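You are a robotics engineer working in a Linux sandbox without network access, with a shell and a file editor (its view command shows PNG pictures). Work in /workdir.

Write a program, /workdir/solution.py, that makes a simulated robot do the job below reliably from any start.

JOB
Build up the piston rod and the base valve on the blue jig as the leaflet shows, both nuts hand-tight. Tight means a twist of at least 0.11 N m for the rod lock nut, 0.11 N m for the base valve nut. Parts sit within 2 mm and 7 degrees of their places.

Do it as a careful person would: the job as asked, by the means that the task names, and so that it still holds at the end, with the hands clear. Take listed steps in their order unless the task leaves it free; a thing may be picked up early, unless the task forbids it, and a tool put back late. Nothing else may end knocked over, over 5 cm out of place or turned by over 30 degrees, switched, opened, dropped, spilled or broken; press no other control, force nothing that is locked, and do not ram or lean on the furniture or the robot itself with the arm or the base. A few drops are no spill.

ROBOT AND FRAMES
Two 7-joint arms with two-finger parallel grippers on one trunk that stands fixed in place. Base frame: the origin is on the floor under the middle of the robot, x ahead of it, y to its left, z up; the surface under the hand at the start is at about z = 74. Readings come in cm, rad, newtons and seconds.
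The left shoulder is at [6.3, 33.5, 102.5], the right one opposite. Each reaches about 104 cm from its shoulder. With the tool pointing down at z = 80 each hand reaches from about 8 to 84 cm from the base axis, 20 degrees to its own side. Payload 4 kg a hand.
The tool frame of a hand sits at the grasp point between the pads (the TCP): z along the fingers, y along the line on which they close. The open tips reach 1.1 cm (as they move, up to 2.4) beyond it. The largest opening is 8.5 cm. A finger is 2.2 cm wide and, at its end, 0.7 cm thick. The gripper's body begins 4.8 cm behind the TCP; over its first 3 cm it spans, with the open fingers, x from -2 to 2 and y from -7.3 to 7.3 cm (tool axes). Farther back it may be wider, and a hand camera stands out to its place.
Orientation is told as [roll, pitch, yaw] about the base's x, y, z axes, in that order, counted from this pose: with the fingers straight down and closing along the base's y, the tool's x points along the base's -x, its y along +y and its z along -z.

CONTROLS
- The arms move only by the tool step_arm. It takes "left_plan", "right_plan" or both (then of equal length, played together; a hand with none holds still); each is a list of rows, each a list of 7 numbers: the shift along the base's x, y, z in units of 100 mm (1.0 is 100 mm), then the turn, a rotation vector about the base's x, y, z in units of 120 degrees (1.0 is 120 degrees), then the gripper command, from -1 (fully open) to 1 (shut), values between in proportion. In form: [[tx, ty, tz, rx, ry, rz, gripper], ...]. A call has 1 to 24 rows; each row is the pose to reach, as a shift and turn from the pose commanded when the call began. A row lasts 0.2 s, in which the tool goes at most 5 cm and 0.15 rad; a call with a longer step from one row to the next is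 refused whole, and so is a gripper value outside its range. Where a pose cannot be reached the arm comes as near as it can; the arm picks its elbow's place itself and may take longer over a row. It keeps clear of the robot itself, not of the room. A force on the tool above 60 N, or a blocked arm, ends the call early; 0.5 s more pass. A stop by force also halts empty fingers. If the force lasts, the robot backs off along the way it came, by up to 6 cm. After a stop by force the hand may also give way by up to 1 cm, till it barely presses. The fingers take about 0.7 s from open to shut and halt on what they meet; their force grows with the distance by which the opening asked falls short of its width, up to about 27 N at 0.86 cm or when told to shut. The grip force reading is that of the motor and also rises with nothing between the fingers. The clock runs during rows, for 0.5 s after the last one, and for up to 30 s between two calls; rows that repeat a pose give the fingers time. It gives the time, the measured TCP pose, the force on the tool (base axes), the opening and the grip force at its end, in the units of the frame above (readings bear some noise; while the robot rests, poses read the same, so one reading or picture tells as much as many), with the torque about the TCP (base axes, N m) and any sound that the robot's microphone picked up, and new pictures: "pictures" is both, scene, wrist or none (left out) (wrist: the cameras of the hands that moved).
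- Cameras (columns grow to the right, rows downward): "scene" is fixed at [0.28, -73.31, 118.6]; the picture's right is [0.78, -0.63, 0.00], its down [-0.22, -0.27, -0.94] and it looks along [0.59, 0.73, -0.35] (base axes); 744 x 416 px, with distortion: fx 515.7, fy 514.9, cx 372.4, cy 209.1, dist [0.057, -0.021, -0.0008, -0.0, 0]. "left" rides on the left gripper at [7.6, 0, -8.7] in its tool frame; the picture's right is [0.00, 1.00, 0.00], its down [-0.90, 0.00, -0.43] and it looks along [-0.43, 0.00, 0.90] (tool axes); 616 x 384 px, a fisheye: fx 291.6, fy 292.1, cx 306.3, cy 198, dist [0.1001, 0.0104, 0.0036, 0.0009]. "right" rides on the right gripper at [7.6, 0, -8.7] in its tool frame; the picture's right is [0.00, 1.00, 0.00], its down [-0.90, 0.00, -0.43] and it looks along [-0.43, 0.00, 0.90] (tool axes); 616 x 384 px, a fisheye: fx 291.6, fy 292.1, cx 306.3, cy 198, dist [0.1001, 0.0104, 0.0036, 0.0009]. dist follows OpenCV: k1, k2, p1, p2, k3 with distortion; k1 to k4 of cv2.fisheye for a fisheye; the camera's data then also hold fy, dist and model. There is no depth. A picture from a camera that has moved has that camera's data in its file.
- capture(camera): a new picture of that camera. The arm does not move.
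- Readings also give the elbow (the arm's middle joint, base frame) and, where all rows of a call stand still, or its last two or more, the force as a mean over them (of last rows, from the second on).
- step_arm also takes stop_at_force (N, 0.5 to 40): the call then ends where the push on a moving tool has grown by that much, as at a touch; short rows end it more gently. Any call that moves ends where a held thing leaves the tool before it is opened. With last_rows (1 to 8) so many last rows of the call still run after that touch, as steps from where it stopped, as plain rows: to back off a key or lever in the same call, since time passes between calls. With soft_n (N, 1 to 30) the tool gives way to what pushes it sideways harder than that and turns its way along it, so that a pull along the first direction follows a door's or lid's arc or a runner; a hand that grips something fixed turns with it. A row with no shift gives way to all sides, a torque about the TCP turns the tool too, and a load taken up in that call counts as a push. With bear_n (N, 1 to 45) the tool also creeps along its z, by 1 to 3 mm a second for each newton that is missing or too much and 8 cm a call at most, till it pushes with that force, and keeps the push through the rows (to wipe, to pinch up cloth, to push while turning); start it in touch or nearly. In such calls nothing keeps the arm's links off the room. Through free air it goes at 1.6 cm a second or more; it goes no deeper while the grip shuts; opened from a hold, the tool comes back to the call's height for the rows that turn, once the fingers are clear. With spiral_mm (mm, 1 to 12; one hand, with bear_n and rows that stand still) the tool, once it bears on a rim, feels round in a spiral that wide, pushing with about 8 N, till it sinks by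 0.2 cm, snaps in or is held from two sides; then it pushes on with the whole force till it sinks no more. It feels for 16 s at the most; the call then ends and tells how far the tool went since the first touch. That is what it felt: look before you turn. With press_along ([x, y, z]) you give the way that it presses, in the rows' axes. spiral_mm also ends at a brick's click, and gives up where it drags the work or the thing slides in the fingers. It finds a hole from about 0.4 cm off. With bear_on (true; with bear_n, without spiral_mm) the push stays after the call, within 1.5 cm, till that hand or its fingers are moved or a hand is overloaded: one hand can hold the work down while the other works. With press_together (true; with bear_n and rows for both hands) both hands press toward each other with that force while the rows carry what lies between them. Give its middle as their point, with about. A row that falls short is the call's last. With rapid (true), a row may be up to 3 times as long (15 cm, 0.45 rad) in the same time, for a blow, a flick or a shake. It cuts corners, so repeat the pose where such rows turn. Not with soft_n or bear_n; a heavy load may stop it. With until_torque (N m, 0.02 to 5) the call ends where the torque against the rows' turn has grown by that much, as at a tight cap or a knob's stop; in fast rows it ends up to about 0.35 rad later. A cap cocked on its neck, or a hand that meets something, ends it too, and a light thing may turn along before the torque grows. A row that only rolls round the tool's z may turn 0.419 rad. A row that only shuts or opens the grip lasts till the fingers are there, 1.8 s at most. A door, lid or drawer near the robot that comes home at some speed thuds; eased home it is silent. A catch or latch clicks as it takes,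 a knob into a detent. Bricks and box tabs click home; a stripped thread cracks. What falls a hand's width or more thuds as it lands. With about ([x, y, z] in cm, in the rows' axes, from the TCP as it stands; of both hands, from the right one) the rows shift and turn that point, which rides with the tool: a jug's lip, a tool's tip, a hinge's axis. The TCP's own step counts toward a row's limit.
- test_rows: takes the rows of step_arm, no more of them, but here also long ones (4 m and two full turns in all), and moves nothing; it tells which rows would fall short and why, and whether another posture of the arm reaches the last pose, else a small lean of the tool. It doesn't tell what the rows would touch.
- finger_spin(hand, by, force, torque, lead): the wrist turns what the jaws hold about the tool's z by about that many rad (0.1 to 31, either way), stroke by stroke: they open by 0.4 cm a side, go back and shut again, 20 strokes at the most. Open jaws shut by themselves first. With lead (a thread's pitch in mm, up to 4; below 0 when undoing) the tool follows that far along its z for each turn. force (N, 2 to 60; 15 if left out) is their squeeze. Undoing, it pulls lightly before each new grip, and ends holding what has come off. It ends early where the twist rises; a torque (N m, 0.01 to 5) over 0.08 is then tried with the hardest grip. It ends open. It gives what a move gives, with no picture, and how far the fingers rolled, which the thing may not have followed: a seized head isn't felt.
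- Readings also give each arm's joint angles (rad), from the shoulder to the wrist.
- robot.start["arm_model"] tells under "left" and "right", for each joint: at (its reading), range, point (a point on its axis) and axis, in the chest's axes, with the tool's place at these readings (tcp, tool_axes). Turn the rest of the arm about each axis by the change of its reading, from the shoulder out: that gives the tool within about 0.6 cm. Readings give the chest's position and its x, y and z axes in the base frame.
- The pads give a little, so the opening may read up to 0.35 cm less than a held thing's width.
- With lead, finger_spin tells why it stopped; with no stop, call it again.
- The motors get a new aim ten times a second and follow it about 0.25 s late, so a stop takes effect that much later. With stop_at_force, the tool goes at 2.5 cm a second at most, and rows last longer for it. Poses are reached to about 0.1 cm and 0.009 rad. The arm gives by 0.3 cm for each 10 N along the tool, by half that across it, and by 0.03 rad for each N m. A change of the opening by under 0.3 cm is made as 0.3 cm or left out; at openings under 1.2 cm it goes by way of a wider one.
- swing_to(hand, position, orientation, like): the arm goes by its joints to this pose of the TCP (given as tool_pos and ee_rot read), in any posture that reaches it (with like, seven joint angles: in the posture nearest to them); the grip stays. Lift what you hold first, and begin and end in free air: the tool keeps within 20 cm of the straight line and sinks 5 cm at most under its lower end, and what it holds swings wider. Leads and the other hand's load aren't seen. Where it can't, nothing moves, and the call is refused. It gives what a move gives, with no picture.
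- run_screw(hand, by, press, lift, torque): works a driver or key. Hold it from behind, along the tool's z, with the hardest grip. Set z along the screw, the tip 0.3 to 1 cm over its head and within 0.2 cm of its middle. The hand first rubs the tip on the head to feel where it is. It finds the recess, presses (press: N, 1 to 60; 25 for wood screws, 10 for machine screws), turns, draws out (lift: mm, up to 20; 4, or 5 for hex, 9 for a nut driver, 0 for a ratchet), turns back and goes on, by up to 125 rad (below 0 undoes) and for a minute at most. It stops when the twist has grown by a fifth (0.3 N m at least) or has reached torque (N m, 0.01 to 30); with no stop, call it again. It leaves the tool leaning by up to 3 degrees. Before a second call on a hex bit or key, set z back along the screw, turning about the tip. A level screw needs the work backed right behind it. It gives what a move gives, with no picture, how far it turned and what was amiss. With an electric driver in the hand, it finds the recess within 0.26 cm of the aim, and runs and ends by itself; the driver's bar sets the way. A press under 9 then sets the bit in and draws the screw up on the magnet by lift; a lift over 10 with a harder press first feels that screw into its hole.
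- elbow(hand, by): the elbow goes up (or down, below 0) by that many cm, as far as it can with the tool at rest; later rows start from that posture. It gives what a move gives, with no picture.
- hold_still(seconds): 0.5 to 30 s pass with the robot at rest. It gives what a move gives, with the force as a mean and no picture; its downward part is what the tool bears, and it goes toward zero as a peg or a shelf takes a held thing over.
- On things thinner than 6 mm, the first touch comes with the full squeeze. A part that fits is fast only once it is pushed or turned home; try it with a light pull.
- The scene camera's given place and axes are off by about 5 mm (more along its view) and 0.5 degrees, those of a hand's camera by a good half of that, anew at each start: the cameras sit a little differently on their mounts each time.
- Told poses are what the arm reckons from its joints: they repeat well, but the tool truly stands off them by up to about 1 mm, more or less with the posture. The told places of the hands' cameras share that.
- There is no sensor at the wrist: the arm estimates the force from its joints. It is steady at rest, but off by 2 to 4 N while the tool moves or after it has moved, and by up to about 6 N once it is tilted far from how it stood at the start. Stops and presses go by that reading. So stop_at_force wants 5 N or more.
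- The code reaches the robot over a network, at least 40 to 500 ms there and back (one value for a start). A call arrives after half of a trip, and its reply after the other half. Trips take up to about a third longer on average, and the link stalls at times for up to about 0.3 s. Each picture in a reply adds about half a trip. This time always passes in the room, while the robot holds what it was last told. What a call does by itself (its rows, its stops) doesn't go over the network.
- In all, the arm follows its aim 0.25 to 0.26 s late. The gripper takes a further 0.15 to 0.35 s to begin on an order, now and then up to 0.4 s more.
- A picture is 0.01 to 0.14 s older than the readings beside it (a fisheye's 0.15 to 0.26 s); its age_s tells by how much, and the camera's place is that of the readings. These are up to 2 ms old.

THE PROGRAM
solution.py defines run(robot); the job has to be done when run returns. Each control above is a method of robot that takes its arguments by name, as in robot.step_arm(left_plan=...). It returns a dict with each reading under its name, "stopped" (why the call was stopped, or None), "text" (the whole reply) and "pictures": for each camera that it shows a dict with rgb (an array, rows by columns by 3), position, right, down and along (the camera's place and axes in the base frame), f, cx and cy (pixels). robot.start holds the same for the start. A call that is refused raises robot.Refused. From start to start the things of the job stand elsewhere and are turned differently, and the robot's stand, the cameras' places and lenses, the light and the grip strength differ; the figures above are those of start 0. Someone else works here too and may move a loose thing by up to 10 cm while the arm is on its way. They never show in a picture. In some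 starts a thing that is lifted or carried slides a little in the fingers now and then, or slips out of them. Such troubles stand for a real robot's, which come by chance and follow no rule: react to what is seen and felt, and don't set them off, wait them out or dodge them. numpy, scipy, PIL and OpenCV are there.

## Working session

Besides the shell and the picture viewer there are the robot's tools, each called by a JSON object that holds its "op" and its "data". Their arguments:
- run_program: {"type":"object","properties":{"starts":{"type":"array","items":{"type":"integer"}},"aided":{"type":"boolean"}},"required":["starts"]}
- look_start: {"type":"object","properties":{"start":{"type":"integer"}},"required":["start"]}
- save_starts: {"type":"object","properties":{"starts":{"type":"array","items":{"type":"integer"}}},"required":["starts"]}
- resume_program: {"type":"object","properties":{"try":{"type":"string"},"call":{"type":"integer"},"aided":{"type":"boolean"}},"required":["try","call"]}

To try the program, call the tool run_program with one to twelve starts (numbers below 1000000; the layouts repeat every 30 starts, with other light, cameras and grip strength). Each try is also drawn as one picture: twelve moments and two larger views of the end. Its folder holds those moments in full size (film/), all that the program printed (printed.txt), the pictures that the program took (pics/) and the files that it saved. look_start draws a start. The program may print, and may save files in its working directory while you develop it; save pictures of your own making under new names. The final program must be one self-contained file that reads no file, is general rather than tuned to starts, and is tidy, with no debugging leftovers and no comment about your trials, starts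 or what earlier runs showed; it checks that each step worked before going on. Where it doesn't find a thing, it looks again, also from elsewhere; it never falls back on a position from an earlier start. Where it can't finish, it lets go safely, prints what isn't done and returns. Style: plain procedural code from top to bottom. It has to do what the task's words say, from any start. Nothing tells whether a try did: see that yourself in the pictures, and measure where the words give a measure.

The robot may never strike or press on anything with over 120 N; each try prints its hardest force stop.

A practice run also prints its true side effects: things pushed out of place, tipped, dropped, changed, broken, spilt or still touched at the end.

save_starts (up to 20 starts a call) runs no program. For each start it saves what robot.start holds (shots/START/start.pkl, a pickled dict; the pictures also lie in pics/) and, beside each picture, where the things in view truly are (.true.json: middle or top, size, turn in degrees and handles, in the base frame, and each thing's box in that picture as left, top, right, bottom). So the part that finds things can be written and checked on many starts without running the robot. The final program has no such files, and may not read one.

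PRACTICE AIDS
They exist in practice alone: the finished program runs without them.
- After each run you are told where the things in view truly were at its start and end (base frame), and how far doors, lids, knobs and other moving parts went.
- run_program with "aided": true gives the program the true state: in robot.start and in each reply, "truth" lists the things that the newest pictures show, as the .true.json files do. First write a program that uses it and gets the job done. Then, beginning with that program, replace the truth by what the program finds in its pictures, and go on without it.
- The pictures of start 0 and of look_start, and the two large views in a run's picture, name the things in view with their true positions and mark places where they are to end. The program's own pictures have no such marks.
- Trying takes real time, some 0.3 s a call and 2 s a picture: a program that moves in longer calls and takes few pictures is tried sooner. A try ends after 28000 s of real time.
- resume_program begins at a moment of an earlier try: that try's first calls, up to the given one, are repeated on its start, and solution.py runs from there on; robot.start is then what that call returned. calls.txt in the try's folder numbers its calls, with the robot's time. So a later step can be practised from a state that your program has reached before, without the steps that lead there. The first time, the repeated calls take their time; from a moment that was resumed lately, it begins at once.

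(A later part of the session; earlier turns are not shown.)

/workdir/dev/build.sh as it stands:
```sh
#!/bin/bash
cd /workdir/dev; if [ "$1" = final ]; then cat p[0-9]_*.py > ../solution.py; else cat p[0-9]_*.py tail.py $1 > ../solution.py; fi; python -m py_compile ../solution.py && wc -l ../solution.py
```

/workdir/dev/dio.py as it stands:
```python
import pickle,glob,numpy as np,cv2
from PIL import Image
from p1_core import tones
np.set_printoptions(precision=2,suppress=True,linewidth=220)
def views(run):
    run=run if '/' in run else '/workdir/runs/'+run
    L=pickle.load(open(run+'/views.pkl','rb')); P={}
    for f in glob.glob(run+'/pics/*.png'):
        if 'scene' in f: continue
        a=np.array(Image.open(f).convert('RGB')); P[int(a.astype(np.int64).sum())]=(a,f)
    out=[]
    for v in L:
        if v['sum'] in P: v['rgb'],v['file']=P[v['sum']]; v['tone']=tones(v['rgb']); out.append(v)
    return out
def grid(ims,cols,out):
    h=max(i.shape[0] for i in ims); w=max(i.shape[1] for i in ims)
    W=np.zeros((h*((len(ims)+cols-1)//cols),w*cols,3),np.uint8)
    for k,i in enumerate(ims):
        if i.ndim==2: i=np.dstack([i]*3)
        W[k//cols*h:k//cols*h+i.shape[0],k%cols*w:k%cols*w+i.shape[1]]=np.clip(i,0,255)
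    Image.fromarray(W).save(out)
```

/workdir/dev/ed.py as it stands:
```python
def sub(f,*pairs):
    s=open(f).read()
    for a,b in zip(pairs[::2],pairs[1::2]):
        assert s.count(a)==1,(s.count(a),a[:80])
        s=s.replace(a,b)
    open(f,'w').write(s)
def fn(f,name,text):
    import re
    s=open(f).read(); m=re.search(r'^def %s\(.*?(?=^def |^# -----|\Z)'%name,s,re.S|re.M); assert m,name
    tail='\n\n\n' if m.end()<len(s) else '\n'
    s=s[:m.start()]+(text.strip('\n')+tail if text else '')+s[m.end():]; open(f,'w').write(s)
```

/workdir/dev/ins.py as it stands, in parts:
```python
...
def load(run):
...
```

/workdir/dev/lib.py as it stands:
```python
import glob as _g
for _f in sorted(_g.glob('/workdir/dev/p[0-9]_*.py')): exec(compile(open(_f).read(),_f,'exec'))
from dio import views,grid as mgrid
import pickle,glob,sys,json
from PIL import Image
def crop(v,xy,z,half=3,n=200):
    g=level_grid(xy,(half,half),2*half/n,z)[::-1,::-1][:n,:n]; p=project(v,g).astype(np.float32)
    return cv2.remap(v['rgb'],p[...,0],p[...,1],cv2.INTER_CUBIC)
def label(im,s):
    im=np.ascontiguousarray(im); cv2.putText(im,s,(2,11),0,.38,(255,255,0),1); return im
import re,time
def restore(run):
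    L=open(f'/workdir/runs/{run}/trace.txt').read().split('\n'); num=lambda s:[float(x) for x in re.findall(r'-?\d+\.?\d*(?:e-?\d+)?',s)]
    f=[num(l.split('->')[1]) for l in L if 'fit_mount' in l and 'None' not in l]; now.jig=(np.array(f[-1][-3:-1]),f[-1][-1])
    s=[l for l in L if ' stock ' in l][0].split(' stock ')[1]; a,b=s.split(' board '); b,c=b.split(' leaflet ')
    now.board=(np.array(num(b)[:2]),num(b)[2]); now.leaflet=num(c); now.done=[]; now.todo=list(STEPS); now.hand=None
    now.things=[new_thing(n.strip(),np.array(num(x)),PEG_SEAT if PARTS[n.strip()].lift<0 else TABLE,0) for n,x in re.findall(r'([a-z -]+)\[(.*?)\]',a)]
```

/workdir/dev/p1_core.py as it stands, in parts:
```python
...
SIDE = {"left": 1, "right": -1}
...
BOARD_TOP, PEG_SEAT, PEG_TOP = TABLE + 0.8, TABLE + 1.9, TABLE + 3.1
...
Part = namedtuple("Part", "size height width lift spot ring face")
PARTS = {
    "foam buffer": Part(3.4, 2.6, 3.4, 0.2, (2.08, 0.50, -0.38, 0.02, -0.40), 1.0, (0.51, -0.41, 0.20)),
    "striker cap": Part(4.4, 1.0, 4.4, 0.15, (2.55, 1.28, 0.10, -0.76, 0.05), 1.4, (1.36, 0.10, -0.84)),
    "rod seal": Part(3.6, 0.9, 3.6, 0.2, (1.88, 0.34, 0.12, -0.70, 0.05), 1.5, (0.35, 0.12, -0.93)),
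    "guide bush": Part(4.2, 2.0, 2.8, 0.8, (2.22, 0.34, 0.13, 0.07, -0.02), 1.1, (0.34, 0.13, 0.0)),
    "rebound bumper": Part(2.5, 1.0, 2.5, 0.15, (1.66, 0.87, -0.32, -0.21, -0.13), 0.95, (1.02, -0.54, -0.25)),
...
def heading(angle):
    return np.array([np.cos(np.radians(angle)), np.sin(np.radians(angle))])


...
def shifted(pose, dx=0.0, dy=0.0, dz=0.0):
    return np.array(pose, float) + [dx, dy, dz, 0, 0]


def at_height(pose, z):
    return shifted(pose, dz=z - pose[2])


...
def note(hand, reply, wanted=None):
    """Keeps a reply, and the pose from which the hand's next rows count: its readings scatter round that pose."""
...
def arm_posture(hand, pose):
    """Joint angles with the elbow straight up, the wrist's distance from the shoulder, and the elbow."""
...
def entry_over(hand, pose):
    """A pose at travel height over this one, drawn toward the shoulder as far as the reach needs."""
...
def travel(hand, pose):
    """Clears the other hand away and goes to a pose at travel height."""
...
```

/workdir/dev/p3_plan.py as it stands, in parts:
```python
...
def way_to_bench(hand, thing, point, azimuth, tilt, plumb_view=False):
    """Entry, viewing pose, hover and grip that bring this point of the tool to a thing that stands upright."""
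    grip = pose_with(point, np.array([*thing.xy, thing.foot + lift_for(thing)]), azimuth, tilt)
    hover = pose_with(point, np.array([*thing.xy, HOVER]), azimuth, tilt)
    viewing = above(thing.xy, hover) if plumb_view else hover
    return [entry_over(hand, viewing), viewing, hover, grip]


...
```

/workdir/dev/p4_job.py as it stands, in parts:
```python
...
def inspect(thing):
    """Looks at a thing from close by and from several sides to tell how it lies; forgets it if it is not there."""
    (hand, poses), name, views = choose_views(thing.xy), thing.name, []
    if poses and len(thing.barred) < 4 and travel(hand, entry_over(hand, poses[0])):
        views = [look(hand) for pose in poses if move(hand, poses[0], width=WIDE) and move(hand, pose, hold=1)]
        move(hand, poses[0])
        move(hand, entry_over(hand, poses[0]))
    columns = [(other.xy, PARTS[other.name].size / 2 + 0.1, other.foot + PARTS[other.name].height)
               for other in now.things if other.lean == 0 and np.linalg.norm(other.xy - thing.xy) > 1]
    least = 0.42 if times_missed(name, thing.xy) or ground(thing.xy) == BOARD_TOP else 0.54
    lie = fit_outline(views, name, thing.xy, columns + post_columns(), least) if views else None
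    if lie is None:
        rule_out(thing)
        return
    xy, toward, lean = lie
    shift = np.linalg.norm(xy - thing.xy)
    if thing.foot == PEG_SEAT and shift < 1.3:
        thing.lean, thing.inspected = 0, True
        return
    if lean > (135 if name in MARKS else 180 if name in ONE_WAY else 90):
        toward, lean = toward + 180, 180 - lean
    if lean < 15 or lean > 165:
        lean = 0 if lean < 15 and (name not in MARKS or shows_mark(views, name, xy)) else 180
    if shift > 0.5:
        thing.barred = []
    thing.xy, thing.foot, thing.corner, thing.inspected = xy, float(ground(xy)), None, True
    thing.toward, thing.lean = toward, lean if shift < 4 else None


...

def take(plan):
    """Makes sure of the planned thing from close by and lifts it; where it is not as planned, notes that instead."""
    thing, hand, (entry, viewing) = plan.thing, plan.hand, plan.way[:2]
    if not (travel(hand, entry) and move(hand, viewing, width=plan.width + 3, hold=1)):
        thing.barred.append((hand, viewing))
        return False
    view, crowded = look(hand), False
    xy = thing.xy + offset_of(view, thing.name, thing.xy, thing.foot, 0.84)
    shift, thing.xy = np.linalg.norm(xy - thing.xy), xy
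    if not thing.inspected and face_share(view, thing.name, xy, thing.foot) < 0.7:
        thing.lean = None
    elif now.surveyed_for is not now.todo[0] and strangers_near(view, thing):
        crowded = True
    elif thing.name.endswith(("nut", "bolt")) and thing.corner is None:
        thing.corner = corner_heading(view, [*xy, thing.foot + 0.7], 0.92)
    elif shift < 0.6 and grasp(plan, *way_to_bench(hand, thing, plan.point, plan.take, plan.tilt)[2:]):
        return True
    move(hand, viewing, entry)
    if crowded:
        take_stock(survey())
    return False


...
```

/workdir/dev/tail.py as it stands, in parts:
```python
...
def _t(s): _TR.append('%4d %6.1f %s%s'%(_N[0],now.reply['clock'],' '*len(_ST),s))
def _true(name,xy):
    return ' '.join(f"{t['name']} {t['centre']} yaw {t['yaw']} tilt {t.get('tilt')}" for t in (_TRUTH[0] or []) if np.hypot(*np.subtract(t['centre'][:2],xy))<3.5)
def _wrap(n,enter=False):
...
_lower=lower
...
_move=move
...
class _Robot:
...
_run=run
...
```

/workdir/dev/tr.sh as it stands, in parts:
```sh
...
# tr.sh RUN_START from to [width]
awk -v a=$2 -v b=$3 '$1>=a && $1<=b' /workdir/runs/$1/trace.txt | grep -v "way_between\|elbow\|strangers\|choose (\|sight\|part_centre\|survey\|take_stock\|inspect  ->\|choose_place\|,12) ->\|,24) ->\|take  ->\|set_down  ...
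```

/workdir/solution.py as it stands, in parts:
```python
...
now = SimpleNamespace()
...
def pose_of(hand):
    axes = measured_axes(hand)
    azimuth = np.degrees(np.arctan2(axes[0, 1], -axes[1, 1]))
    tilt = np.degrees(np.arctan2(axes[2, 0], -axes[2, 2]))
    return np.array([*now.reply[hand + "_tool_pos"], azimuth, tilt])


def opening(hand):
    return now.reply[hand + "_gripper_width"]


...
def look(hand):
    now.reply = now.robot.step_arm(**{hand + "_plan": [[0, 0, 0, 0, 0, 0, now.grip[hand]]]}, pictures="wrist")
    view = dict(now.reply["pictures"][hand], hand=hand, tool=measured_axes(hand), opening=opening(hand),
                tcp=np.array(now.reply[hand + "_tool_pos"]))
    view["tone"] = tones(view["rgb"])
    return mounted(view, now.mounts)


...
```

View /tmp/mo.png

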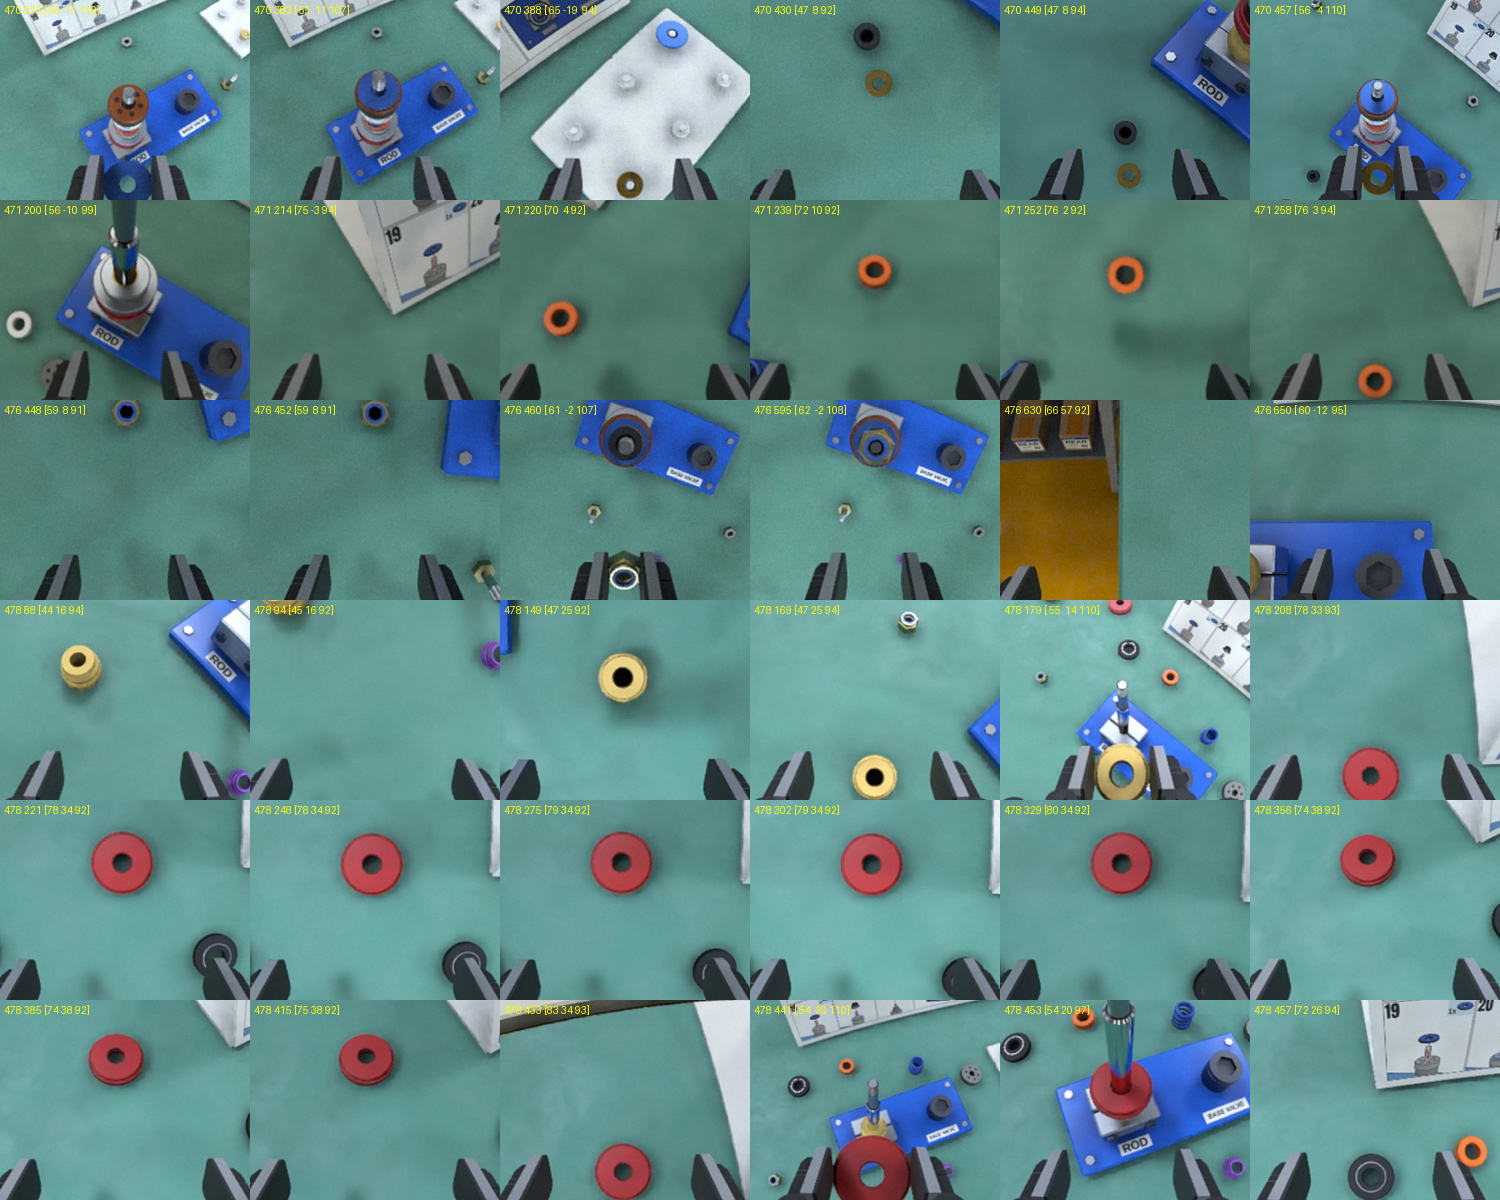

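```bash
cd /workdir/dev; sed -n '180,196p' ../runs/048_start478/calls.txt | tr '\n' ';'; cat > x14.py <<'E'

# experiment: first two steps only, with readings at each jaw move
_jaws=jaws
def jaws(hand,width):
    _jaws(hand,width); _t(f'jaws {width:.2f} -> {opening(hand)} g {now.reply[hand+"_finger_force"]} at {pose_of(hand)} F {now.reply[hand+"_ft_force"]} {now.reply["stopped"]}')
_h0=holds
def holds(plan):
    r=_h0(plan); _t(f'  opening {opening(plan.hand)} g {now.reply[plan.hand+"_finger_force"]}'); return r
_g0=grasp; _C=[0]
class _End(Exception): pass
def grasp(plan,hover,grip):
    _t('truth '+_true(0,plan.thing.xy)); r=_g0(plan,hover,grip); _C[0]+=plan.thing.name=='striker cap'
    if _C[0]>=3 or r and plan.thing.name=='striker cap': look(plan.hand); raise _End
    return r
E
./build.sh x14.py
```

```text
180 394.8 s swing_to;181 396.9 s step_arm;182 398.1 s step_arm;183 399.1 s step_arm;184 400.2 s step_arm;185 402.8 s step_arm;186 403.8 s step_arm;187 406.3 s step_arm;188 407.9 s step_arm;189 408.9 s step_arm;190 411.2 s step_arm;191 413.5 s step_arm;192 415.2 s step_arm;193 416.8 s step_arm;194 418.9 s step_arm;195 424.7 s swing_to;196 427.1 s step_arm;1620 ../solution.py
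```

{"op": "run_program", "data": {"starts": [478], "aided": true}}

```text
start 478: the program ran to its end; ended at 475 s after 220 calls; force stops 0; side effects: none; picture: runs/049_start478/film.png
truly, at the start (base frame, cm): foam buffer middle [44.1, 16.0, 75.3], turned 28.0 degrees; striker cap middle [77.7, 33.4, 74.5], turned -118.0 degrees; rod seal middle [71.4, 26.1, 74.4], turned 44.0 degrees; guide bush middle [72.0, 45.7, 75.0], turned -26.0 degrees; rebound bumper middle [71.8, 17.8, 74.5], turned -14.0 degrees; top-out spring middle [67.9, 7.6, 75.3], turned 127.0 degrees; spring collar middle [37.9, 35.4, 74.4], turned -115.0 degrees; stop plate middle [59.7, -20.3, 76.1], turned -89.0 degrees; small valve disc middle [59.4, -9.1, 76.0], turned -89.0 degrees; large valve disc middle [65.0, -8.9, 76.0], turned -89.0 degrees; banded piston middle [57.5, -30.3, 74.7], turned -58.0 degrees; large valve disc middle [65.1, -14.5, 76.0], turned -89.0 degrees; small valve disc middle [59.5, -14.7, 76.0], turned -89.0 degrees; spacer sleeve middle [50.4, -2.1, 74.5], turned -143.0 degrees; valve body middle [63.8, -0.8, 74.5], turned 177.0 degrees; large valve disc middle [65.3, -20.1, 76.0], turned -89.0 degrees
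truly, at the end (base frame, cm): foam buffer middle [60.0, 17.5, 79.5], turned 64.0 degrees; striker cap middle [79.8, 33.2, 74.5], turned -119.0 degrees; rod seal middle [71.4, 26.1, 74.4], turned 44.0 degrees; guide bush middle [72.0, 45.7, 75.0], turned -26.0 degrees; rebound bumper middle [71.8, 17.8, 74.5], turned -14.0 degrees; top-out spring middle [67.9, 7.6, 75.3], turned 127.0 degrees; spring collar middle [37.9, 35.4, 74.4], turned -115.0 degrees; stop plate middle [59.7, -20.3, 76.1], turned -89.0 degrees; small valve disc middle [59.4, -9.1, 76.0], turned -89.0 degrees; large valve disc middle [65.0, -8.9, 76.0], turned -89.0 degrees; banded piston middle [57.5, -30.3, 74.7], turned -58.0 degrees; large valve disc middle [65.1, -14.5, 76.0], turned -89.0 degrees; small valve disc middle [59.5, -14.7, 76.0], turned -89.0 degrees; spacer sleeve middle [50.4, -2.1, 74.5], turned -143.0 degrees; valve body middle [63.8, -0.8, 74.5], turned 177.0 degrees; large valve disc middle [65.3, -20.1, 76.0], turned -89.0 degrees
 in run
    try: _run(_Robot(robot))
         ~~~~^^^^^^^^^^^^^^^
  File "solution.py", line 1532, in run
    while now.todo and fit(now.todo[0]):
                       ~~~^^^^^^^^^^^^^
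  File "solution.py", line 1564, in g
    try: r=f(*a,**k)
           ~^^^^^^^^
  File "solution.py", line 1507, in fit
    if take(plan):
       ~~~~^^^^^^
  File "solution.py", line 1564, in g
    try: r=f(*a,**k)
           ~^^^^^^^^
  File "solution.py", line 1276, in take
    elif shift < 0.6 and grasp(plan, *way_to_bench(hand, thing, plan.point, plan.take, plan.tilt)[2:]):
                         ~~~~~^^^^^^^^^^^^^^^^^^^^^^^^^^^^^^^^^^^^^^^^^^^^^^^^^^^^^^^^^^^^^^^^^^^^^^^^
  File "solution.py", line 1619, in grasp
    if _C[0]>=3 or r and plan.thing.name=='striker cap': look(plan.hand); raise _End
                                                                          ^^^^^^^^^^
<run_path>._End
```

```bash
cd /workdir; cp dev/bak8/solution_048.py solution.py; awk '/>fit \(\(striker/{f=1} f' runs/049_start478/trace.txt | grep -v "way_between\|elbow\|strangers\|choose (\|sight\|inspect  ->\|holds" | sed -E 's/\(view[,view]*\)//; s/  */ /g; s/,\(\(\[.*\)\),0\./ 0./; s/post \[[^]]*\]//' | cut -c1-200 | head -44; grep -m3 "jaws\|opening" runs/049_start478/trace.txt | sed 's/  */ /g' | cut -c1-150
```

```text
 153 333.7 >fit ((striker cap,rod,6.80))
 159 348.3 >take (<striker cap [77.56 33.5 ] left t38 0/-20 >)
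 163 355.2 part_centre (view,striker cap,[77.56 33.5 ],74.00,0.84) -> [77.45 33.45]
 163 355.2 face_share (view,striker cap,[77.45 33.45],74.00) -> 1.00
 163 355.2 truth striker cap [77.7, 33.4, 74.5] yaw -118.0 tilt 0
 163 355.2 >grasp (<striker cap [77.45 33.45] left t38 0/-20 >,[76.95 33.45 81.92 0. 38. ],[76.95 33.45 76.57 0. 38. ])
 167 363.8 jaws 3.40 -> 3.8 g 5.4 at [77.12 33.41 76.96 -0.09 38.1 ] F [-1.7, -1.1, 1.5] None
 167 363.8 opening 3.8 g 5.4
 168 365.2 move! left want [76.95 33.45 78.57 0. 38. ] at [77.11 33.41 77.84 -0.02 37.87] F [0.5, -0.4, -1.8] w 3.44 stopped in row 4 (left hand): the held thing left the tool; the commanded pose is n
 169 366.6 opening 3.44 g 0.1
 169 366.6 grasp -> False
 170 368.8 take -> False
 170 368.8 >inspect (<striker cap [77.45 33.45] foot 74.0 lean None to 0>)
 185 395.5 fit_outline (,striker cap,[77.45 33.45] 0.54) -> ([78.09 33.43],104.83,2.57)
 185 395.5 truth striker cap [78.3, 33.3, 74.5] yaw -119.0 tilt 0
 185 395.5 part_centre (view,striker cap,[78.09 33.43],74.00,0.36) -> [78.14 33.43]
 185 395.5 part_centre (view,striker cap,[78.09 33.43],74.00,0.36) -> [77.71 33.39]
 185 395.5 part_centre (view,striker cap,[78.09 33.43],74.00,0.36) -> [78.13 33.75]
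 185 395.5 part_centre (view,striker cap,[78.09 33.43],74.00,0.36) -> [78.05 33.08]
 185 395.5 >take (<striker cap [78.09 33.43] left t38 0/-20 >)
 188 404.0 part_centre (view,striker cap,[78.09 33.43],74.00,0.84) -> [78.12 33.4 ]
 188 404.0 truth striker cap [78.3, 33.3, 74.5] yaw -119.0 tilt 0
 188 404.0 >grasp (<striker cap [78.12 33.4 ] left t38 0/-20 >,[77.62 33.4 81.92 0. 38. ],[77.62 33.4 76.57 0. 38. ])
 192 413.9 jaws 3.40 -> 3.72 g 18.7 at [77.7 33.38 77. 0.21 38.67] F [-4.4, -1.3, 5.3] None
 192 413.9 opening 3.72 g 18.7
 193 415.0 move! left want [77.62 33.4 78.57 0. 38. ] at [77.59 33.38 77.48 0.21 38.62] F [-2.5, -0.5, -1.4] w 3.56 stopped in row 3 (left hand): the held thing left the tool; the commanded pose is no
 194 416.4 opening 3.44 g 0.0
 194 416.4 grasp -> False
 195 419.3 take -> False
 195 419.3 >inspect (<striker cap [78.12 33.4 ] foot 74.0 lean None to 105>)
 210 448.3 fit_outline (,striker cap,[78.12 33.4 ] 0.54) -> ([78.91 33.36],-175.15,3.17)
 210 448.3 truth striker cap [79.2, 33.2, 74.5] yaw -120.0 tilt 0
 210 448.3 part_centre (view,striker cap,[78.91 33.36],74.00,0.36) -> [78.94 33.37]
 210 448.3 part_centre (view,striker cap,[78.91 33.36],74.00,0.36) -> [78.61 33.32]
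 210 448.3 part_centre (view,striker cap,[78.91 33.36],74.00,0.36) -> [79.01 33.69]
 210 448.3 part_centre (view,striker cap,[78.91 33.36],74.00,0.36) -> [78.9 33.12]
 210 448.3 >take (<striker cap [78.91 33.36] left t38 0/-20 >)
 213 457.5 part_centre (view,striker cap,[78.91 33.36],74.00,0.84) -> [78.96 33.31]
 213 457.5 truth striker cap [79.2, 33.2, 74.5] yaw -120.0 tilt 0
 213 457.5 >grasp (<striker cap [78.96 33.31] left t38 0/-20 >,[78.46 33.31 81.92 0. 38. ],[78.46 33.31 76.57 0. 38. ])
 217 471.5 jaws 3.40 -> 3.72 g 5.0 at [78.52 33.34 77.01 0.44 38.33] F [-0.5, -0.2, 3.0] None
 217 471.5 opening 3.72 g 5.0
 218 472.8 move! left want [78.46 33.31 78.57 0. 38. ] at [78.46 33.33 77.88 0.44 38.33] F [-1.7, -0.1, -3.9] w 3.4 stopped in row 4 (left hand): the held thing left the tool; the commanded pose is no
 219 474.2 opening 3.4 g 0.0
 135 293.4 jaws 2.40 -> 3.04 g 12.0 at [51.9 21.35 76.78 0.02 38.1 ] F [-1.0, -1.0, 0.9] None
 135 293.4 opening 3.04 g 12.0
 137 296.9 opening 3.04 g 11.5
```

```bash
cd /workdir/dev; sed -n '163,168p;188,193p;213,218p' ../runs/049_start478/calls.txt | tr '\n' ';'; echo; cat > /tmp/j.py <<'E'
import sys; sys.path.insert(0,'/workdir/dev')
from lib import *
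np.set_printoptions(precision=2,suppress=True,linewidth=200)
for p in ([76.95,33.45,81.92,0,38],[76.95,33.45,76.57,0,38],[78.46,33.31,76.57,0,38],[82.5,33.5,76.57,0,38]): print(p,arm_posture('left',np.array(p))[:2])
R=[]
for f in sorted(glob.glob('/workdir/runs/0[34][0-9]_*/trace.txt')):
    if int(f.split('/')[3][:3])<34: continue
    L=open(f).read().split('\n')
    for i,l in enumerate(L):
        m=re.search(r'>grasp \(<([a-z -]+) \[.*?\] (left|right) t(\d+).*>,\[.*?\],\[(.*?)\]\)',l)
        if m and 'turn' not in m[1]:
            e=next((x for x in L[i:] if 'grasp  ->' in x),None)
            if e: R.append((abs(arm_posture(m[2],np.array(m[4].split(),float))[0][5]),'True' in e,m[1],f.split('/')[3],float(e.split()[1])-float(l.split()[1])))
for a,b in ((0,.03),(.03,.06),(.06,.1),(.1,.15),(.15,.25),(.25,.5),(.5,3)):
    S=[r for r in R if a<=r[0]<b and r[2]!='cone spring']; print(a,b,len(S),'fail',sum(not r[1] for r in S),'time %.1f max %.1f'%(np.mean([r[4] for r in S]),max(r[4] for r in S)) if S else '')
from collections import Counter; print(Counter((r[3],r[2],round(r[0],2)) for r in R if not r[1] and r[2]!='cone spring'))
E
python /tmp/j.py
```

```text
163 355.2 s step_arm;164 357.2 s step_arm;165 360.4 s step_arm;166 362.0 s step_arm;167 363.8 s step_arm;168 365.2 s step_arm;188 404.0 s step_arm;189 406.1 s step_arm;190 409.2 s step_arm;191 411.1 s step_arm;192 413.9 s step_arm;193 415.0 s step_arm;213 457.5 s step_arm;214 459.5 s step_arm;215 463.5 s step_arm;216 465.3 s step_arm;217 471.5 s step_arm;218 472.8 s step_arm;
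[76.95, 33.45, 81.92, 0, 38] (array([-0.01,  0.85,  0.  ,  1.59, -0.14,  0.04,  0.14]), np.float64(52.00901782400749))
[76.95, 33.45, 76.57, 0, 38] (array([-0.01,  0.95,  0.  ,  1.6 ,  0.08, -0.07, -0.07]), np.float64(51.888180427208844))
[78.46, 33.31, 76.57, 0, 38] (array([-0.01,  0.97,  0.  ,  1.54,  0.13, -0.03, -0.12]), np.float64(53.396514312514725))
[82.5, 33.5, 76.57, 0, 38] (array([-0.01,  1.03,  0.  ,  1.36, -0.07,  0.08,  0.07]), np.float64(57.43630519442402))
0 0.03 6 fail 1 time 13.4 max 16.7
0.03 0.06 33 fail 2 time 11.9 max 14.4
0.06 0.1 102 fail 2 time 12.1 max 15.5
0.1 0.15 98 fail 0 time 11.6 max 14.2
0.15 0.25 280 fail 7 time 11.8 max 18.6
0.25 0.5 534 fail 16 time 11.8 max 18.5
0.5 3 540 fail 23 time 12.3 max 18.9
Counter({('035_start286', 'stop plate', np.float64(0.29)): 3, ('035_start290', 'stop plate', np.float64(0.32)): 3, ('034_start279', 'valve body', np.float64(0.46)): 1, ('034_start298', 'large disc', np.float64(0.32)): 1, ('035_start284', 'stop plate', np.float64(0.31)): 1, ('035_start284', 'small disc', np.float64(1.17)): 1, ('035_start284', 'small disc', np.float64(0.73)): 1, ('035_start287', 'stop plate', np.float64(0.36)): 1, ('035_start288', 'small disc', np.float64(1.24)): 1, ('035_start289', 'banded piston', np.float64(0.55)): 1, ('035_start290', 'guide bush', np.float64(0.58)): 1, ('035_start292', 'stop plate', np.float64(0.29)): 1, ('035_start294', 'rebound bumper', np.float64(0.25)): 1, ('035_start295', 'rod lock nut', np.float64(0.58)): 1, ('036_start296', 'banded piston', np.float64(0.22)): 1, ('036_start303', 'rebound bumper', np.float64(0.21)): 1, ('036_start303', 'small disc', np.float64(0.61)): 1, ('036_start303', 'large disc', np.float64(0.55)): 1, ('036_start305', 'small disc', np.float64(0.84)): 1, ('036_start317', 'striker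 cap', np.float64(0.59)): 1, ('036_start317', 'small disc', np.float64(0.58)): 1, ('036_start329', 'small disc', np.float64(0.62)): 1, ('037_start306', 'rod lock nut', np.float64(0.94)): 1, ('037_start307', 'rod seal', np.float64(0.26)): 1, ('037_start310', 'rod seal', np.float64(0.31)): 1, ('037_start311', 'foam buffer', np.float64(0.19)): 1, ('037_start312', 'base valve nut', np.float64(0.6)): 1, ('037_start332', 'spacer sleeve', np.float64(0.58)): 1, ('037_start347', 'guide bush', np.float64(0.28)): 1, ('040_start365', 'rod lock nut', np.float64(0.88)): 1, ('040_start365', 'valve body', np.float64(0.65)): 1, ('040_start365', 'large disc', np.float64(0.28)): 1, ('040_start365', 'large disc', np.float64(0.21)): 1, ('040_start375', 'small disc', np.float64(0.51)): 1, ('040_start378', 'guide bush', np.float64(0.06)): 1, ('040_start380', 'spring collar', np.float64(0.92)): 1, ('041_start384', 'banded piston', np.float64(0.36)): 1, ('041_start387', 'banded piston', np.float64(0.19)): 1, ('041_start391', 'spring collar', np.float64(0.07)): 1, ('041_start406', 'large disc', np.float64(0.18)): 1, ('046_start450', 'banded piston', np.float64(0.61)): 1, ('046_start461', 'rod lock nut', np.float64(1.01)): 1, ('047_start464', 'striker cap', np.float64(1.28)): 1, ('047_start466', 'large disc', np.float64(0.5)): 1, ('049_start478', 'striker cap', np.float64(0.07)): 1, ('049_start478', 'striker cap', np.float64(0.05)): 1, ('049_start478', 'striker cap', np.float64(0.03)): 1})
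```

```bash
cd /workdir/dev; cat > x15.py <<'E'

def run(robot):
    now.robot, now.hand, now.aim = robot, None, {}
    for hand in SIDE: note(hand, robot.start)
    now.grip = {hand: -1.0 for hand in SIDE}; h='left'
    for x,y,az,t in ((76.95,33.45,0,38),(77.62,33.4,0,38),(78.46,33.31,0,38),(76.95,33.45,5,38),(76.95,33.45,10,38),(77.6,33.0,0,38),(77.6,31.5,0,38),(76.95,33.45,0,33),(76.95,33.45,0,44)):
        grip=np.array([x,y,76.57,az,t]); hover=at_height(grip,81.92); out=[]
        def rec(n): out.append(f'{n} dz{pose_of(h)[2]-(hover if n=="h" else grip)[2]:.2f} j{np.array(now.reply[h+"_joint angles"])[[2,4,5]]}')
        travel(h,entry_over(h,hover)); _move(h,shifted(hover,-.3),width=7.4,hold=1); c=now.reply['clock']; _move(h,hover,width=5.3,hold=4); rec('h')
        a=_lower(h,shifted(grip,dz=.6),.4,9); b=_lower(h,grip,.15,9); rec(f'{a:d}{b:d}'); jaws(h,3.4); rec('j')
        print(x,y,az,t,'p%.2f'%arm_posture(h,grip)[0][5],*out,'%.0fs'%(now.reply['clock']-c)); _move(h,hover)
E
./build.sh x15.py
```

```text
1617 ../solution.py
```

{"op": "run_program", "data": {"starts": [471], "aided": true}}

```text
start 471: the program ran to its end; ended at 161 s after 72 calls; force stops 0; side effects: none; picture: runs/050_start471/film.png
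truly, at the start (base frame, cm): foam buffer middle [64.0, 10.0, 75.3], turned -91.0 degrees; striker cap middle [51.7, 27.8, 74.5], turned 25.0 degrees; rod seal middle [48.9, 9.6, 74.4], turned -99.0 degrees; guide bush middle [68.6, -13.5, 75.0], turned 0.0 degrees; rebound bumper middle [74.5, -2.6, 74.5], turned 60.0 degrees; top-out spring middle [79.1, 14.2, 75.3], turned -8.0 degrees; spring collar middle [53.1, 1.1, 74.4], turned 136.0 degrees; stop plate middle [66.7, -42.1, 76.1], turned -90.0 degrees; small valve disc middle [66.7, -30.9, 76.0], turned -90.0 degrees; large valve disc middle [72.3, -30.9, 76.0], turned -90.0 degrees; banded piston middle [46.3, -14.5, 74.7], turned -11.0 degrees; large valve disc middle [72.3, -36.5, 76.0], turned -90.0 degrees; small valve disc middle [66.7, -36.5, 76.0], turned -90.0 degrees; spacer sleeve middle [55.7, -35.9, 74.5], turned -24.0 degrees; valve body middle [50.9, -5.2, 74.5], turned -153.0 degrees; large valve disc middle [72.3, -42.1, 76.0], turned -90.0 degrees
truly, at the end (base frame, cm): foam buffer middle [64.0, 10.0, 75.3], turned -91.0 degrees; striker cap middle [51.7, 27.8, 74.5], turned 25.0 degrees; rod seal middle [48.9, 9.6, 74.4], turned -99.0 degrees; guide bush middle [68.6, -13.5, 75.0], turned 0.0 degrees; rebound bumper middle [74.5, -2.6, 74.5], turned 60.0 degrees; top-out spring middle [79.1, 14.2, 75.3], turned -8.0 degrees; spring collar middle [53.1, 1.1, 74.4], turned 136.0 degrees; stop plate middle [66.7, -42.1, 76.1], turned -90.0 degrees; small valve disc middle [66.7, -30.9, 76.0], turned -90.0 degrees; large valve disc middle [72.3, -30.9, 76.0], turned -90.0 degrees; banded piston middle [46.3, -14.5, 74.7], turned -11.0 degrees; large valve disc middle [72.3, -36.5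, 76.0], turned -90.0 degrees; small valve disc middle [66.7, -36.5, 76.0], turned -90.0 degrees; spacer sleeve middle [55.7, -35.9, 74.5], turned -24.0 degrees; valve body middle [50.9, -5.2, 74.5], turned -153.0 degrees; large valve disc middle [72.3, -42.1, 76.0], turned -90.0 degrees
76.95 33.45 0 38 p-0.07 h dz0.00 j[-0.01 -0.02  0.04] 11 dz-0.02 j[-0.01 -0.02 -0.07] j dz0.00 j[-0.01 -0.02 -0.07] 9s
77.62 33.4 0 38 p-0.05 h dz0.02 j[-0.   -0.01  0.05] 11 dz0.03 j[-0.02 -0.01 -0.04] j dz0.03 j[-0.01 -0.01 -0.05] 9s
78.46 33.31 0 38 p-0.03 h dz0.03 j[-0.01 -0.01  0.08] 11 dz0.03 j[-0.   -0.01 -0.03] j dz0.02 j[-0.   -0.01 -0.03] 8s
76.95 33.45 5 38 p-0.09 h dz0.00 j[0.09 0.11 0.04] 11 dz0.03 j[ 0.11  0.09 -0.06] j dz0.01 j[ 0.11  0.09 -0.06] 8s
76.95 33.45 10 38 p-0.15 h dz-0.03 j[0.18 0.25 0.07] 11 dz0.01 j[ 0.22  0.22 -0.04] j dz0.01 j[ 0.24  0.22 -0.04] 8s
77.6 33.0 0 38 p-0.05 h dz0.00 j[-0.01  0.01  0.06] 11 dz-0.01 j[-0.01  0.01 -0.05] j dz0.00 j[-0.01  0.01 -0.05] 9s
77.6 31.5 0 38 p-0.05 h dz0.09 j[0.02 0.03 0.06] 11 dz0.03 j[ 0.02  0.02 -0.04] j dz0.03 j[ 0.02  0.02 -0.04] 9s
76.95 33.45 0 33 p0.11 h dz0.05 j[-0.01 -0.    0.21] 11 dz-0.02 j[-0.01 -0.    0.11] j dz0.01 j[-0.01 -0.    0.11] 9s
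76.95 33.45 0 44 p-0.28 h dz0.02 j[-0.01  0.   -0.17] 11 dz0.02 j[-0.01  0.   -0.27] j dz0.03 j[-0.01  0.   -0.27] 9s
```

```bash
cd /workdir; cp dev/bak8/solution_048.py solution.py
```

```text
(no output)
```

```bash
cd /workdir/dev; cat >> x14.py <<'E'
_note=note
def note(hand,reply,wanted=None):
    _note(hand,reply,wanted)
    if now.__dict__.get('todo') and now.todo[0][0]=='striker cap' and ('take' in _ST): _t(f'NOTE {pose_of(hand)} want {None if wanted is None else round(wanted[2],2)} j {np.array(reply[hand+"_joint angles"])} F {reply[hand+"_ft_force"]} w {opening(hand)}')
_j1=jaws
def jaws(hand,width):
    if now.todo[0][0]=='striker cap': look(hand); _t(f'NOTE before jaws {pose_of(hand)}')
    _j1(hand,width); _t(f'NOTE after jaws j {np.array(now.reply[hand+"_joint angles"])}')
E
sed -i 's/_C\[0\]>=3/_C[0]>=2/; s/look(plan.hand); raise _End/look(plan.hand); now.todo.clear(); raise _End/' x14.py; cat >> x14.py <<'E'
def run(robot):
    try: _run(_Robot(robot))
    except _End: pass
    finally: open('trace.txt','w').write('\n'.join(_TR)+'\n')
E
./build.sh x14.py
```

```text
1632 ../solution.py
```

{"op": "run_program", "data": {"starts": [478], "aided": true}}

```text
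start 478: the program ran to its end; ended at 230 s after 105 calls; force stops 0; side effects: w rod cap is still touched; picture: runs/051_start478/film.png
truly, at the start (base frame, cm): foam buffer middle [44.1, 16.0, 75.3], turned 28.0 degrees; striker cap middle [77.7, 33.4, 74.5], turned -118.0 degrees; rod seal middle [71.4, 26.1, 74.4], turned 44.0 degrees; guide bush middle [72.0, 45.7, 75.0], turned -26.0 degrees; rebound bumper middle [71.8, 17.8, 74.5], turned -14.0 degrees; top-out spring middle [67.9, 7.6, 75.3], turned 127.0 degrees; spring collar middle [37.9, 35.4, 74.4], turned -115.0 degrees; stop plate middle [59.7, -20.3, 76.1], turned -89.0 degrees; small valve disc middle [59.4, -9.1, 76.0], turned -89.0 degrees; large valve disc middle [65.0, -8.9, 76.0], turned -89.0 degrees; banded piston middle [57.5, -30.3, 74.7], turned -58.0 degrees; large valve disc middle [65.1, -14.5, 76.0], turned -89.0 degrees; small valve disc middle [59.5, -14.7, 76.0], turned -89.0 degrees; spacer sleeve middle [50.4, -2.1, 74.5], turned -143.0 degrees; valve body middle [63.8, -0.8, 74.5], turned 177.0 degrees; large valve disc middle [65.3, -20.1, 76.0], turned -89.0 degrees
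truly, at the end (base frame, cm): foam buffer middle [60.0, 17.5, 79.5], turned 29.0 degrees; striker cap middle [77.9, 33.3, 79.6], turned -114.0 degrees; rod seal middle [71.4, 26.1, 74.4], turned 44.0 degrees; guide bush middle [72.0, 45.7, 75.0], turned -26.0 degrees; rebound bumper middle [71.8, 17.8, 74.5], turned -14.0 degrees; top-out spring middle [67.9, 7.6, 75.3], turned 127.0 degrees; spring collar middle [37.9, 35.4, 74.4], turned -115.0 degrees; stop plate middle [59.7, -20.3, 76.1], turned -89.0 degrees; small valve disc middle [59.4, -9.1, 76.0], turned -89.0 degrees; large valve disc middle [65.0, -8.9, 76.0], turned -89.0 degrees; banded piston middle [57.5, -30.3, 74.7], turned -58.0 degrees; large valve disc middle [65.1, -14.5, 76.0], turned -89.0 degrees; small valve disc middle [59.5, -14.7, 76.0], turned -89.0 degrees; spacer sleeve middle [50.4, -2.1, 74.5], turned -143.0 degrees; valve body middle [63.8, -0.8, 74.5], turned 177.0 degrees; large valve disc middle [65.3, -20.1, 76.0], turned -89.0 degrees
```

```bash
cd /workdir; cp dev/bak8/solution_048.py solution.py; awk '/>fit \(\(striker/{f=1} f' runs/051_start478/trace.txt | grep "NOTE\|jaws\|lower\|text\|grasp  ->" | sed -E 's/  */ /g' | cut -c1-170 | head -34
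```

```text
 94 209.4 NOTE [ 59.28 17.9 106.01 -19.79 37.93] want 106.0 j [ 0.22 0.19 -0.02 1.82 -0.13 0.47 0.21] F [-0.2, 0.4, -0.8] w 5.04
 95 211.9 NOTE [ 76.98 33.45 106.01 0.03 37.99] want 106.0 j [-0.01 0.54 0. 1.3 -0.02 0.64 0.02] F [-2.1, 0.2, -1.0] w 5.04
 96 214.1 NOTE [76.89 33.36 81.93 -0.09 38.1 ] want 81.92 j [-0.02 0.85 -0.02 1.59 -0.02 0.04 0.04] F [-3.0, -1.8, -1.6] w 7.44
 98 217.3 NOTE [76.98 33.59 81.86 -0.05 38.1 ] want 81.92 j [-0.03 0.85 -0.02 1.59 -0.02 0.04 0.04] F [-1.3, -2.3, -1.5] w 5.32
 99 220.5 NOTE [76.98 33.5 77.2 -0.07 38.22] want 77.17 j [-0.01 0.94 -0.01 1.6 -0.02 -0.06 0.04] F [-0.1, -1.4, -2.0] w 5.32
 100 222.3 NOTE [76.99 33.5 76.5 -0.07 38.22] want 76.57 j [-0.01 0.95 -0.01 1.59 -0.02 -0.07 0.04] F [-0.4, -0.2, -2.5] w 5.32
 101 223.3 NOTE before jaws [77. 33.5 76.53 -0.07 38.22]
 102 225.3 jaws 3.40 -> 4.32 g 15.6 at [77.02 33.52 76.71 -0.09 37.76] F [-1.7, 0.0, 0.2] None
 102 225.3 NOTE after jaws j [-0.02 0.95 -0.02 1.59 -0.02 -0.06 0.04]
 103 227.5 NOTE [76.97 33.5 78.64 -0.16 37.53] want 78.57 j [-0.02 0.91 -0.02 1.59 -0.02 -0.01 0.04] F [1.3, -2.5, -0.7] w 4.12
 104 228.9 NOTE [77.01 33.57 81.92 -0.05 37.87] want 81.92 j [-0.03 0.85 -0.02 1.59 -0.02 0.04 0.04] F [0.8, -1.0, -4.2] w 4.12
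 104 228.9 grasp -> True
```

```bash
cd /workdir/dev; cat > /tmp/k.py <<'E'
import sys; sys.path.insert(0,'/workdir/dev')
from lib import *
np.set_printoptions(precision=2,suppress=True,linewidth=200)
TN={'small disc':'small valve disc','large disc':'large valve disc'}; E={}; W={}; S=[]
for d in sorted(glob.glob('/workdir/runs/0[34][0-9]_*')):
    if int(d.split('/')[3][:3]) not in (34,37,40,41,46) or not glob.glob(d+'/views.pkl'): continue
    V=pickle.load(open(d+'/views.pkl','rb')); L=open(d+'/trace.txt').read().split('\n'); e=[]
    for v in V:
        if v['tag']=='offset_in_hand': W.setdefault(v['step'][0],[]).append(v['opening'])
    for l in L:
        m=re.search(r'^ *(\d+).*>grasp \(<([a-z -]+) \[(.*?)\] (left|right) t(\d+) (-?\d+)/',l)
        if not m or m[5]!='38': continue
        v=next((v for v in V if v['call']==int(m[1])),None); xy=np.array(m[3].split(),float)
        t=[t for t in (v and v['truth'] or []) if t['name']==TN.get(m[2],m[2]) and np.hypot(*(t['centre'][:2]-xy))<.7]
        if t: x=(xy-t[0]['centre'][:2])@heading(int(m[6])); E.setdefault(m[2],[]).append(x); e.append(x)
    if e: S.append(np.mean(e))
A=np.concatenate(list(E.values())); print('along error: n',len(A),'mean %.3f sd %.3f'%(A.mean(),A.std()),np.percentile(A,[1,5,50,95,99]),'per-start mean sd %.3f'%np.std(S))
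print('cap err',np.percentile(E['striker cap'],[0,10,50,90,100]))
for k,w in W.items(): print(k,PARTS[k].width,np.percentile(w,[0,5,25,50,100]),end='; ')
E
python /tmp/k.py; grep fit_mounts ../runs/049_start478/trace.txt | cut -c1-100 | head -2; python - <<'E'
import pickle; V=pickle.load(open('/workdir/runs/049_start478/views.pkl','rb')); print(V[-1]['mount'],V[-1]['jig'])
E
```

```text
along error: n 842 mean -0.035 sd 0.090 [-0.29 -0.21 -0.03  0.1   0.15] per-start mean sd 0.069
cap err [-0.33 -0.15 -0.05  0.03  0.12]
foam buffer 3.4 [2.79 2.81 2.85 2.88 3.04]; striker cap 4.4 [4.22 4.28 4.29 4.35 4.42]; rod seal 3.6 [2.92 2.96 3.   3.07 3.25]; guide bush 2.8 [2.87 2.88 2.91 2.94 3.01]; rebound bumper 2.5 [2.4  2.4  2.44 2.48 2.5 ]; top-out spring 2.2 [2.11 2.11 2.15 2.17 2.21]; spring collar 2.8 [2.67 2.68 2.72 2.74 2.81]; stop plate 2.3 [2.18 2.2  2.24 2.26 2.29]; small disc 1.9 [1.82 1.83 1.87 1.88 1.89]; large disc 2.7 [2.58 2.59 2.61 2.64 2.7 ]; banded piston 3.2 [3.08 3.08 3.12 3.16 3.21]; spacer sleeve 1.8 [1.71 1.72 1.76 1.77 1.82]; rod lock nut 1.7 [1.66 1.66 1.67 1.68 1.73]; valve bolt 0.8 [0.   0.75 0.76 0.76 0.78]; valve body 3.6 [3.46 3.47 3.52 3.56 3.61]; cone spring 1.9 [1.86 1.87 1.91 1.94 2.05]; base valve nut 1.7 [1.66 1.66 1.67 1.68 1.73];   52  113.8 fit_mounts ((view,view,view,view,view,view,view,view)) -> (dict,([60.   13.05],90.26))
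{'left': array([-0.28727501,  0.14772174,  0.05082579, -0.00799095, -0.00099016,
        0.00032015]), 'right': array([-6.36956767e-03,  3.50132452e-01, -1.76505264e-01,  4.94475914e-03,
        3.18609193e-04, -6.25029601e-03])} (array([59.99927054, 13.05025061]), np.float64(90.26210530408474))
```

```bash
cd /workdir/dev; cat > /tmp/ed1.py <<'E'
import sys; sys.path.insert(0,'/workdir/dev')
from ed import *
sub('p1_core.py','"striker cap": Part(4.4, 1.0, 4.4, 0.15,','"striker cap": Part(4.4, 1.0, 4.4, 0.06,')
sub('p4_job.py','''    if shift > 0.5:
        thing.barred = []''','''    if shift > 1.5:
        thing.barred = []''',
'''grasp(plan, *way_to_bench(hand, thing, plan.point, plan.take, plan.tilt)[2:]):''','''grasp(plan, *aim_at(thing, plan)):''',
'''def take(plan):''','''def aim_at(thing, plan):
    """Hover and grip for a thing. Leaning pads have little hold on a flat one, so each retry aims farther or nearer."""
    ahead = (0, 0.15, -0.15, 0.3)[len(thing.barred) % 4] if plan.tilt > 20 and PARTS[thing.name].height < 1.1 else 0
    way = way_to_bench(plan.hand, thing, plan.point, plan.take, plan.tilt)
    return [shifted(pose, *ahead * heading(plan.take)) for pose in way[2:]]


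def take(plan):''')
E
python /tmp/ed1.py; cat x9.py > x16.py; cat >> x16.py <<'E'

# plus: a forced aiming error for flat parts (by start), and a compact report
_P=0.22
for _n in ('drag_clear',): _wrap(_n,True)
_aim0=aim_at
def _bias(): return (-0.25,0,0.2,-0.25)[int(round(now.robot.start['left_tool_pos'][0]*100))%4]
def aim_at(thing,plan):
    b=_bias()*(plan.tilt>20 and PARTS[thing.name].height<1.1 and thing.foot!=PEG_SEAT)
    return [shifted(p,*b*heading(plan.take)) for p in _aim0(thing,plan)]
_g1=grasp; _F={}
def grasp(plan,hover,grip):
    r=_g1(plan,hover,grip)
    if not r: _F[plan.thing.name]=_F.get(plan.thing.name,0)+1
    return r
_run1=run
def run(robot):
    _run1(robot); print('bias',_bias(),'drops',len(_DROPS),'drags',sum('>drag_clear' in l for l in _TR),'failed grasps',_F)
E
./build.sh x16.py
```

```text
1661 ../solution.py
```

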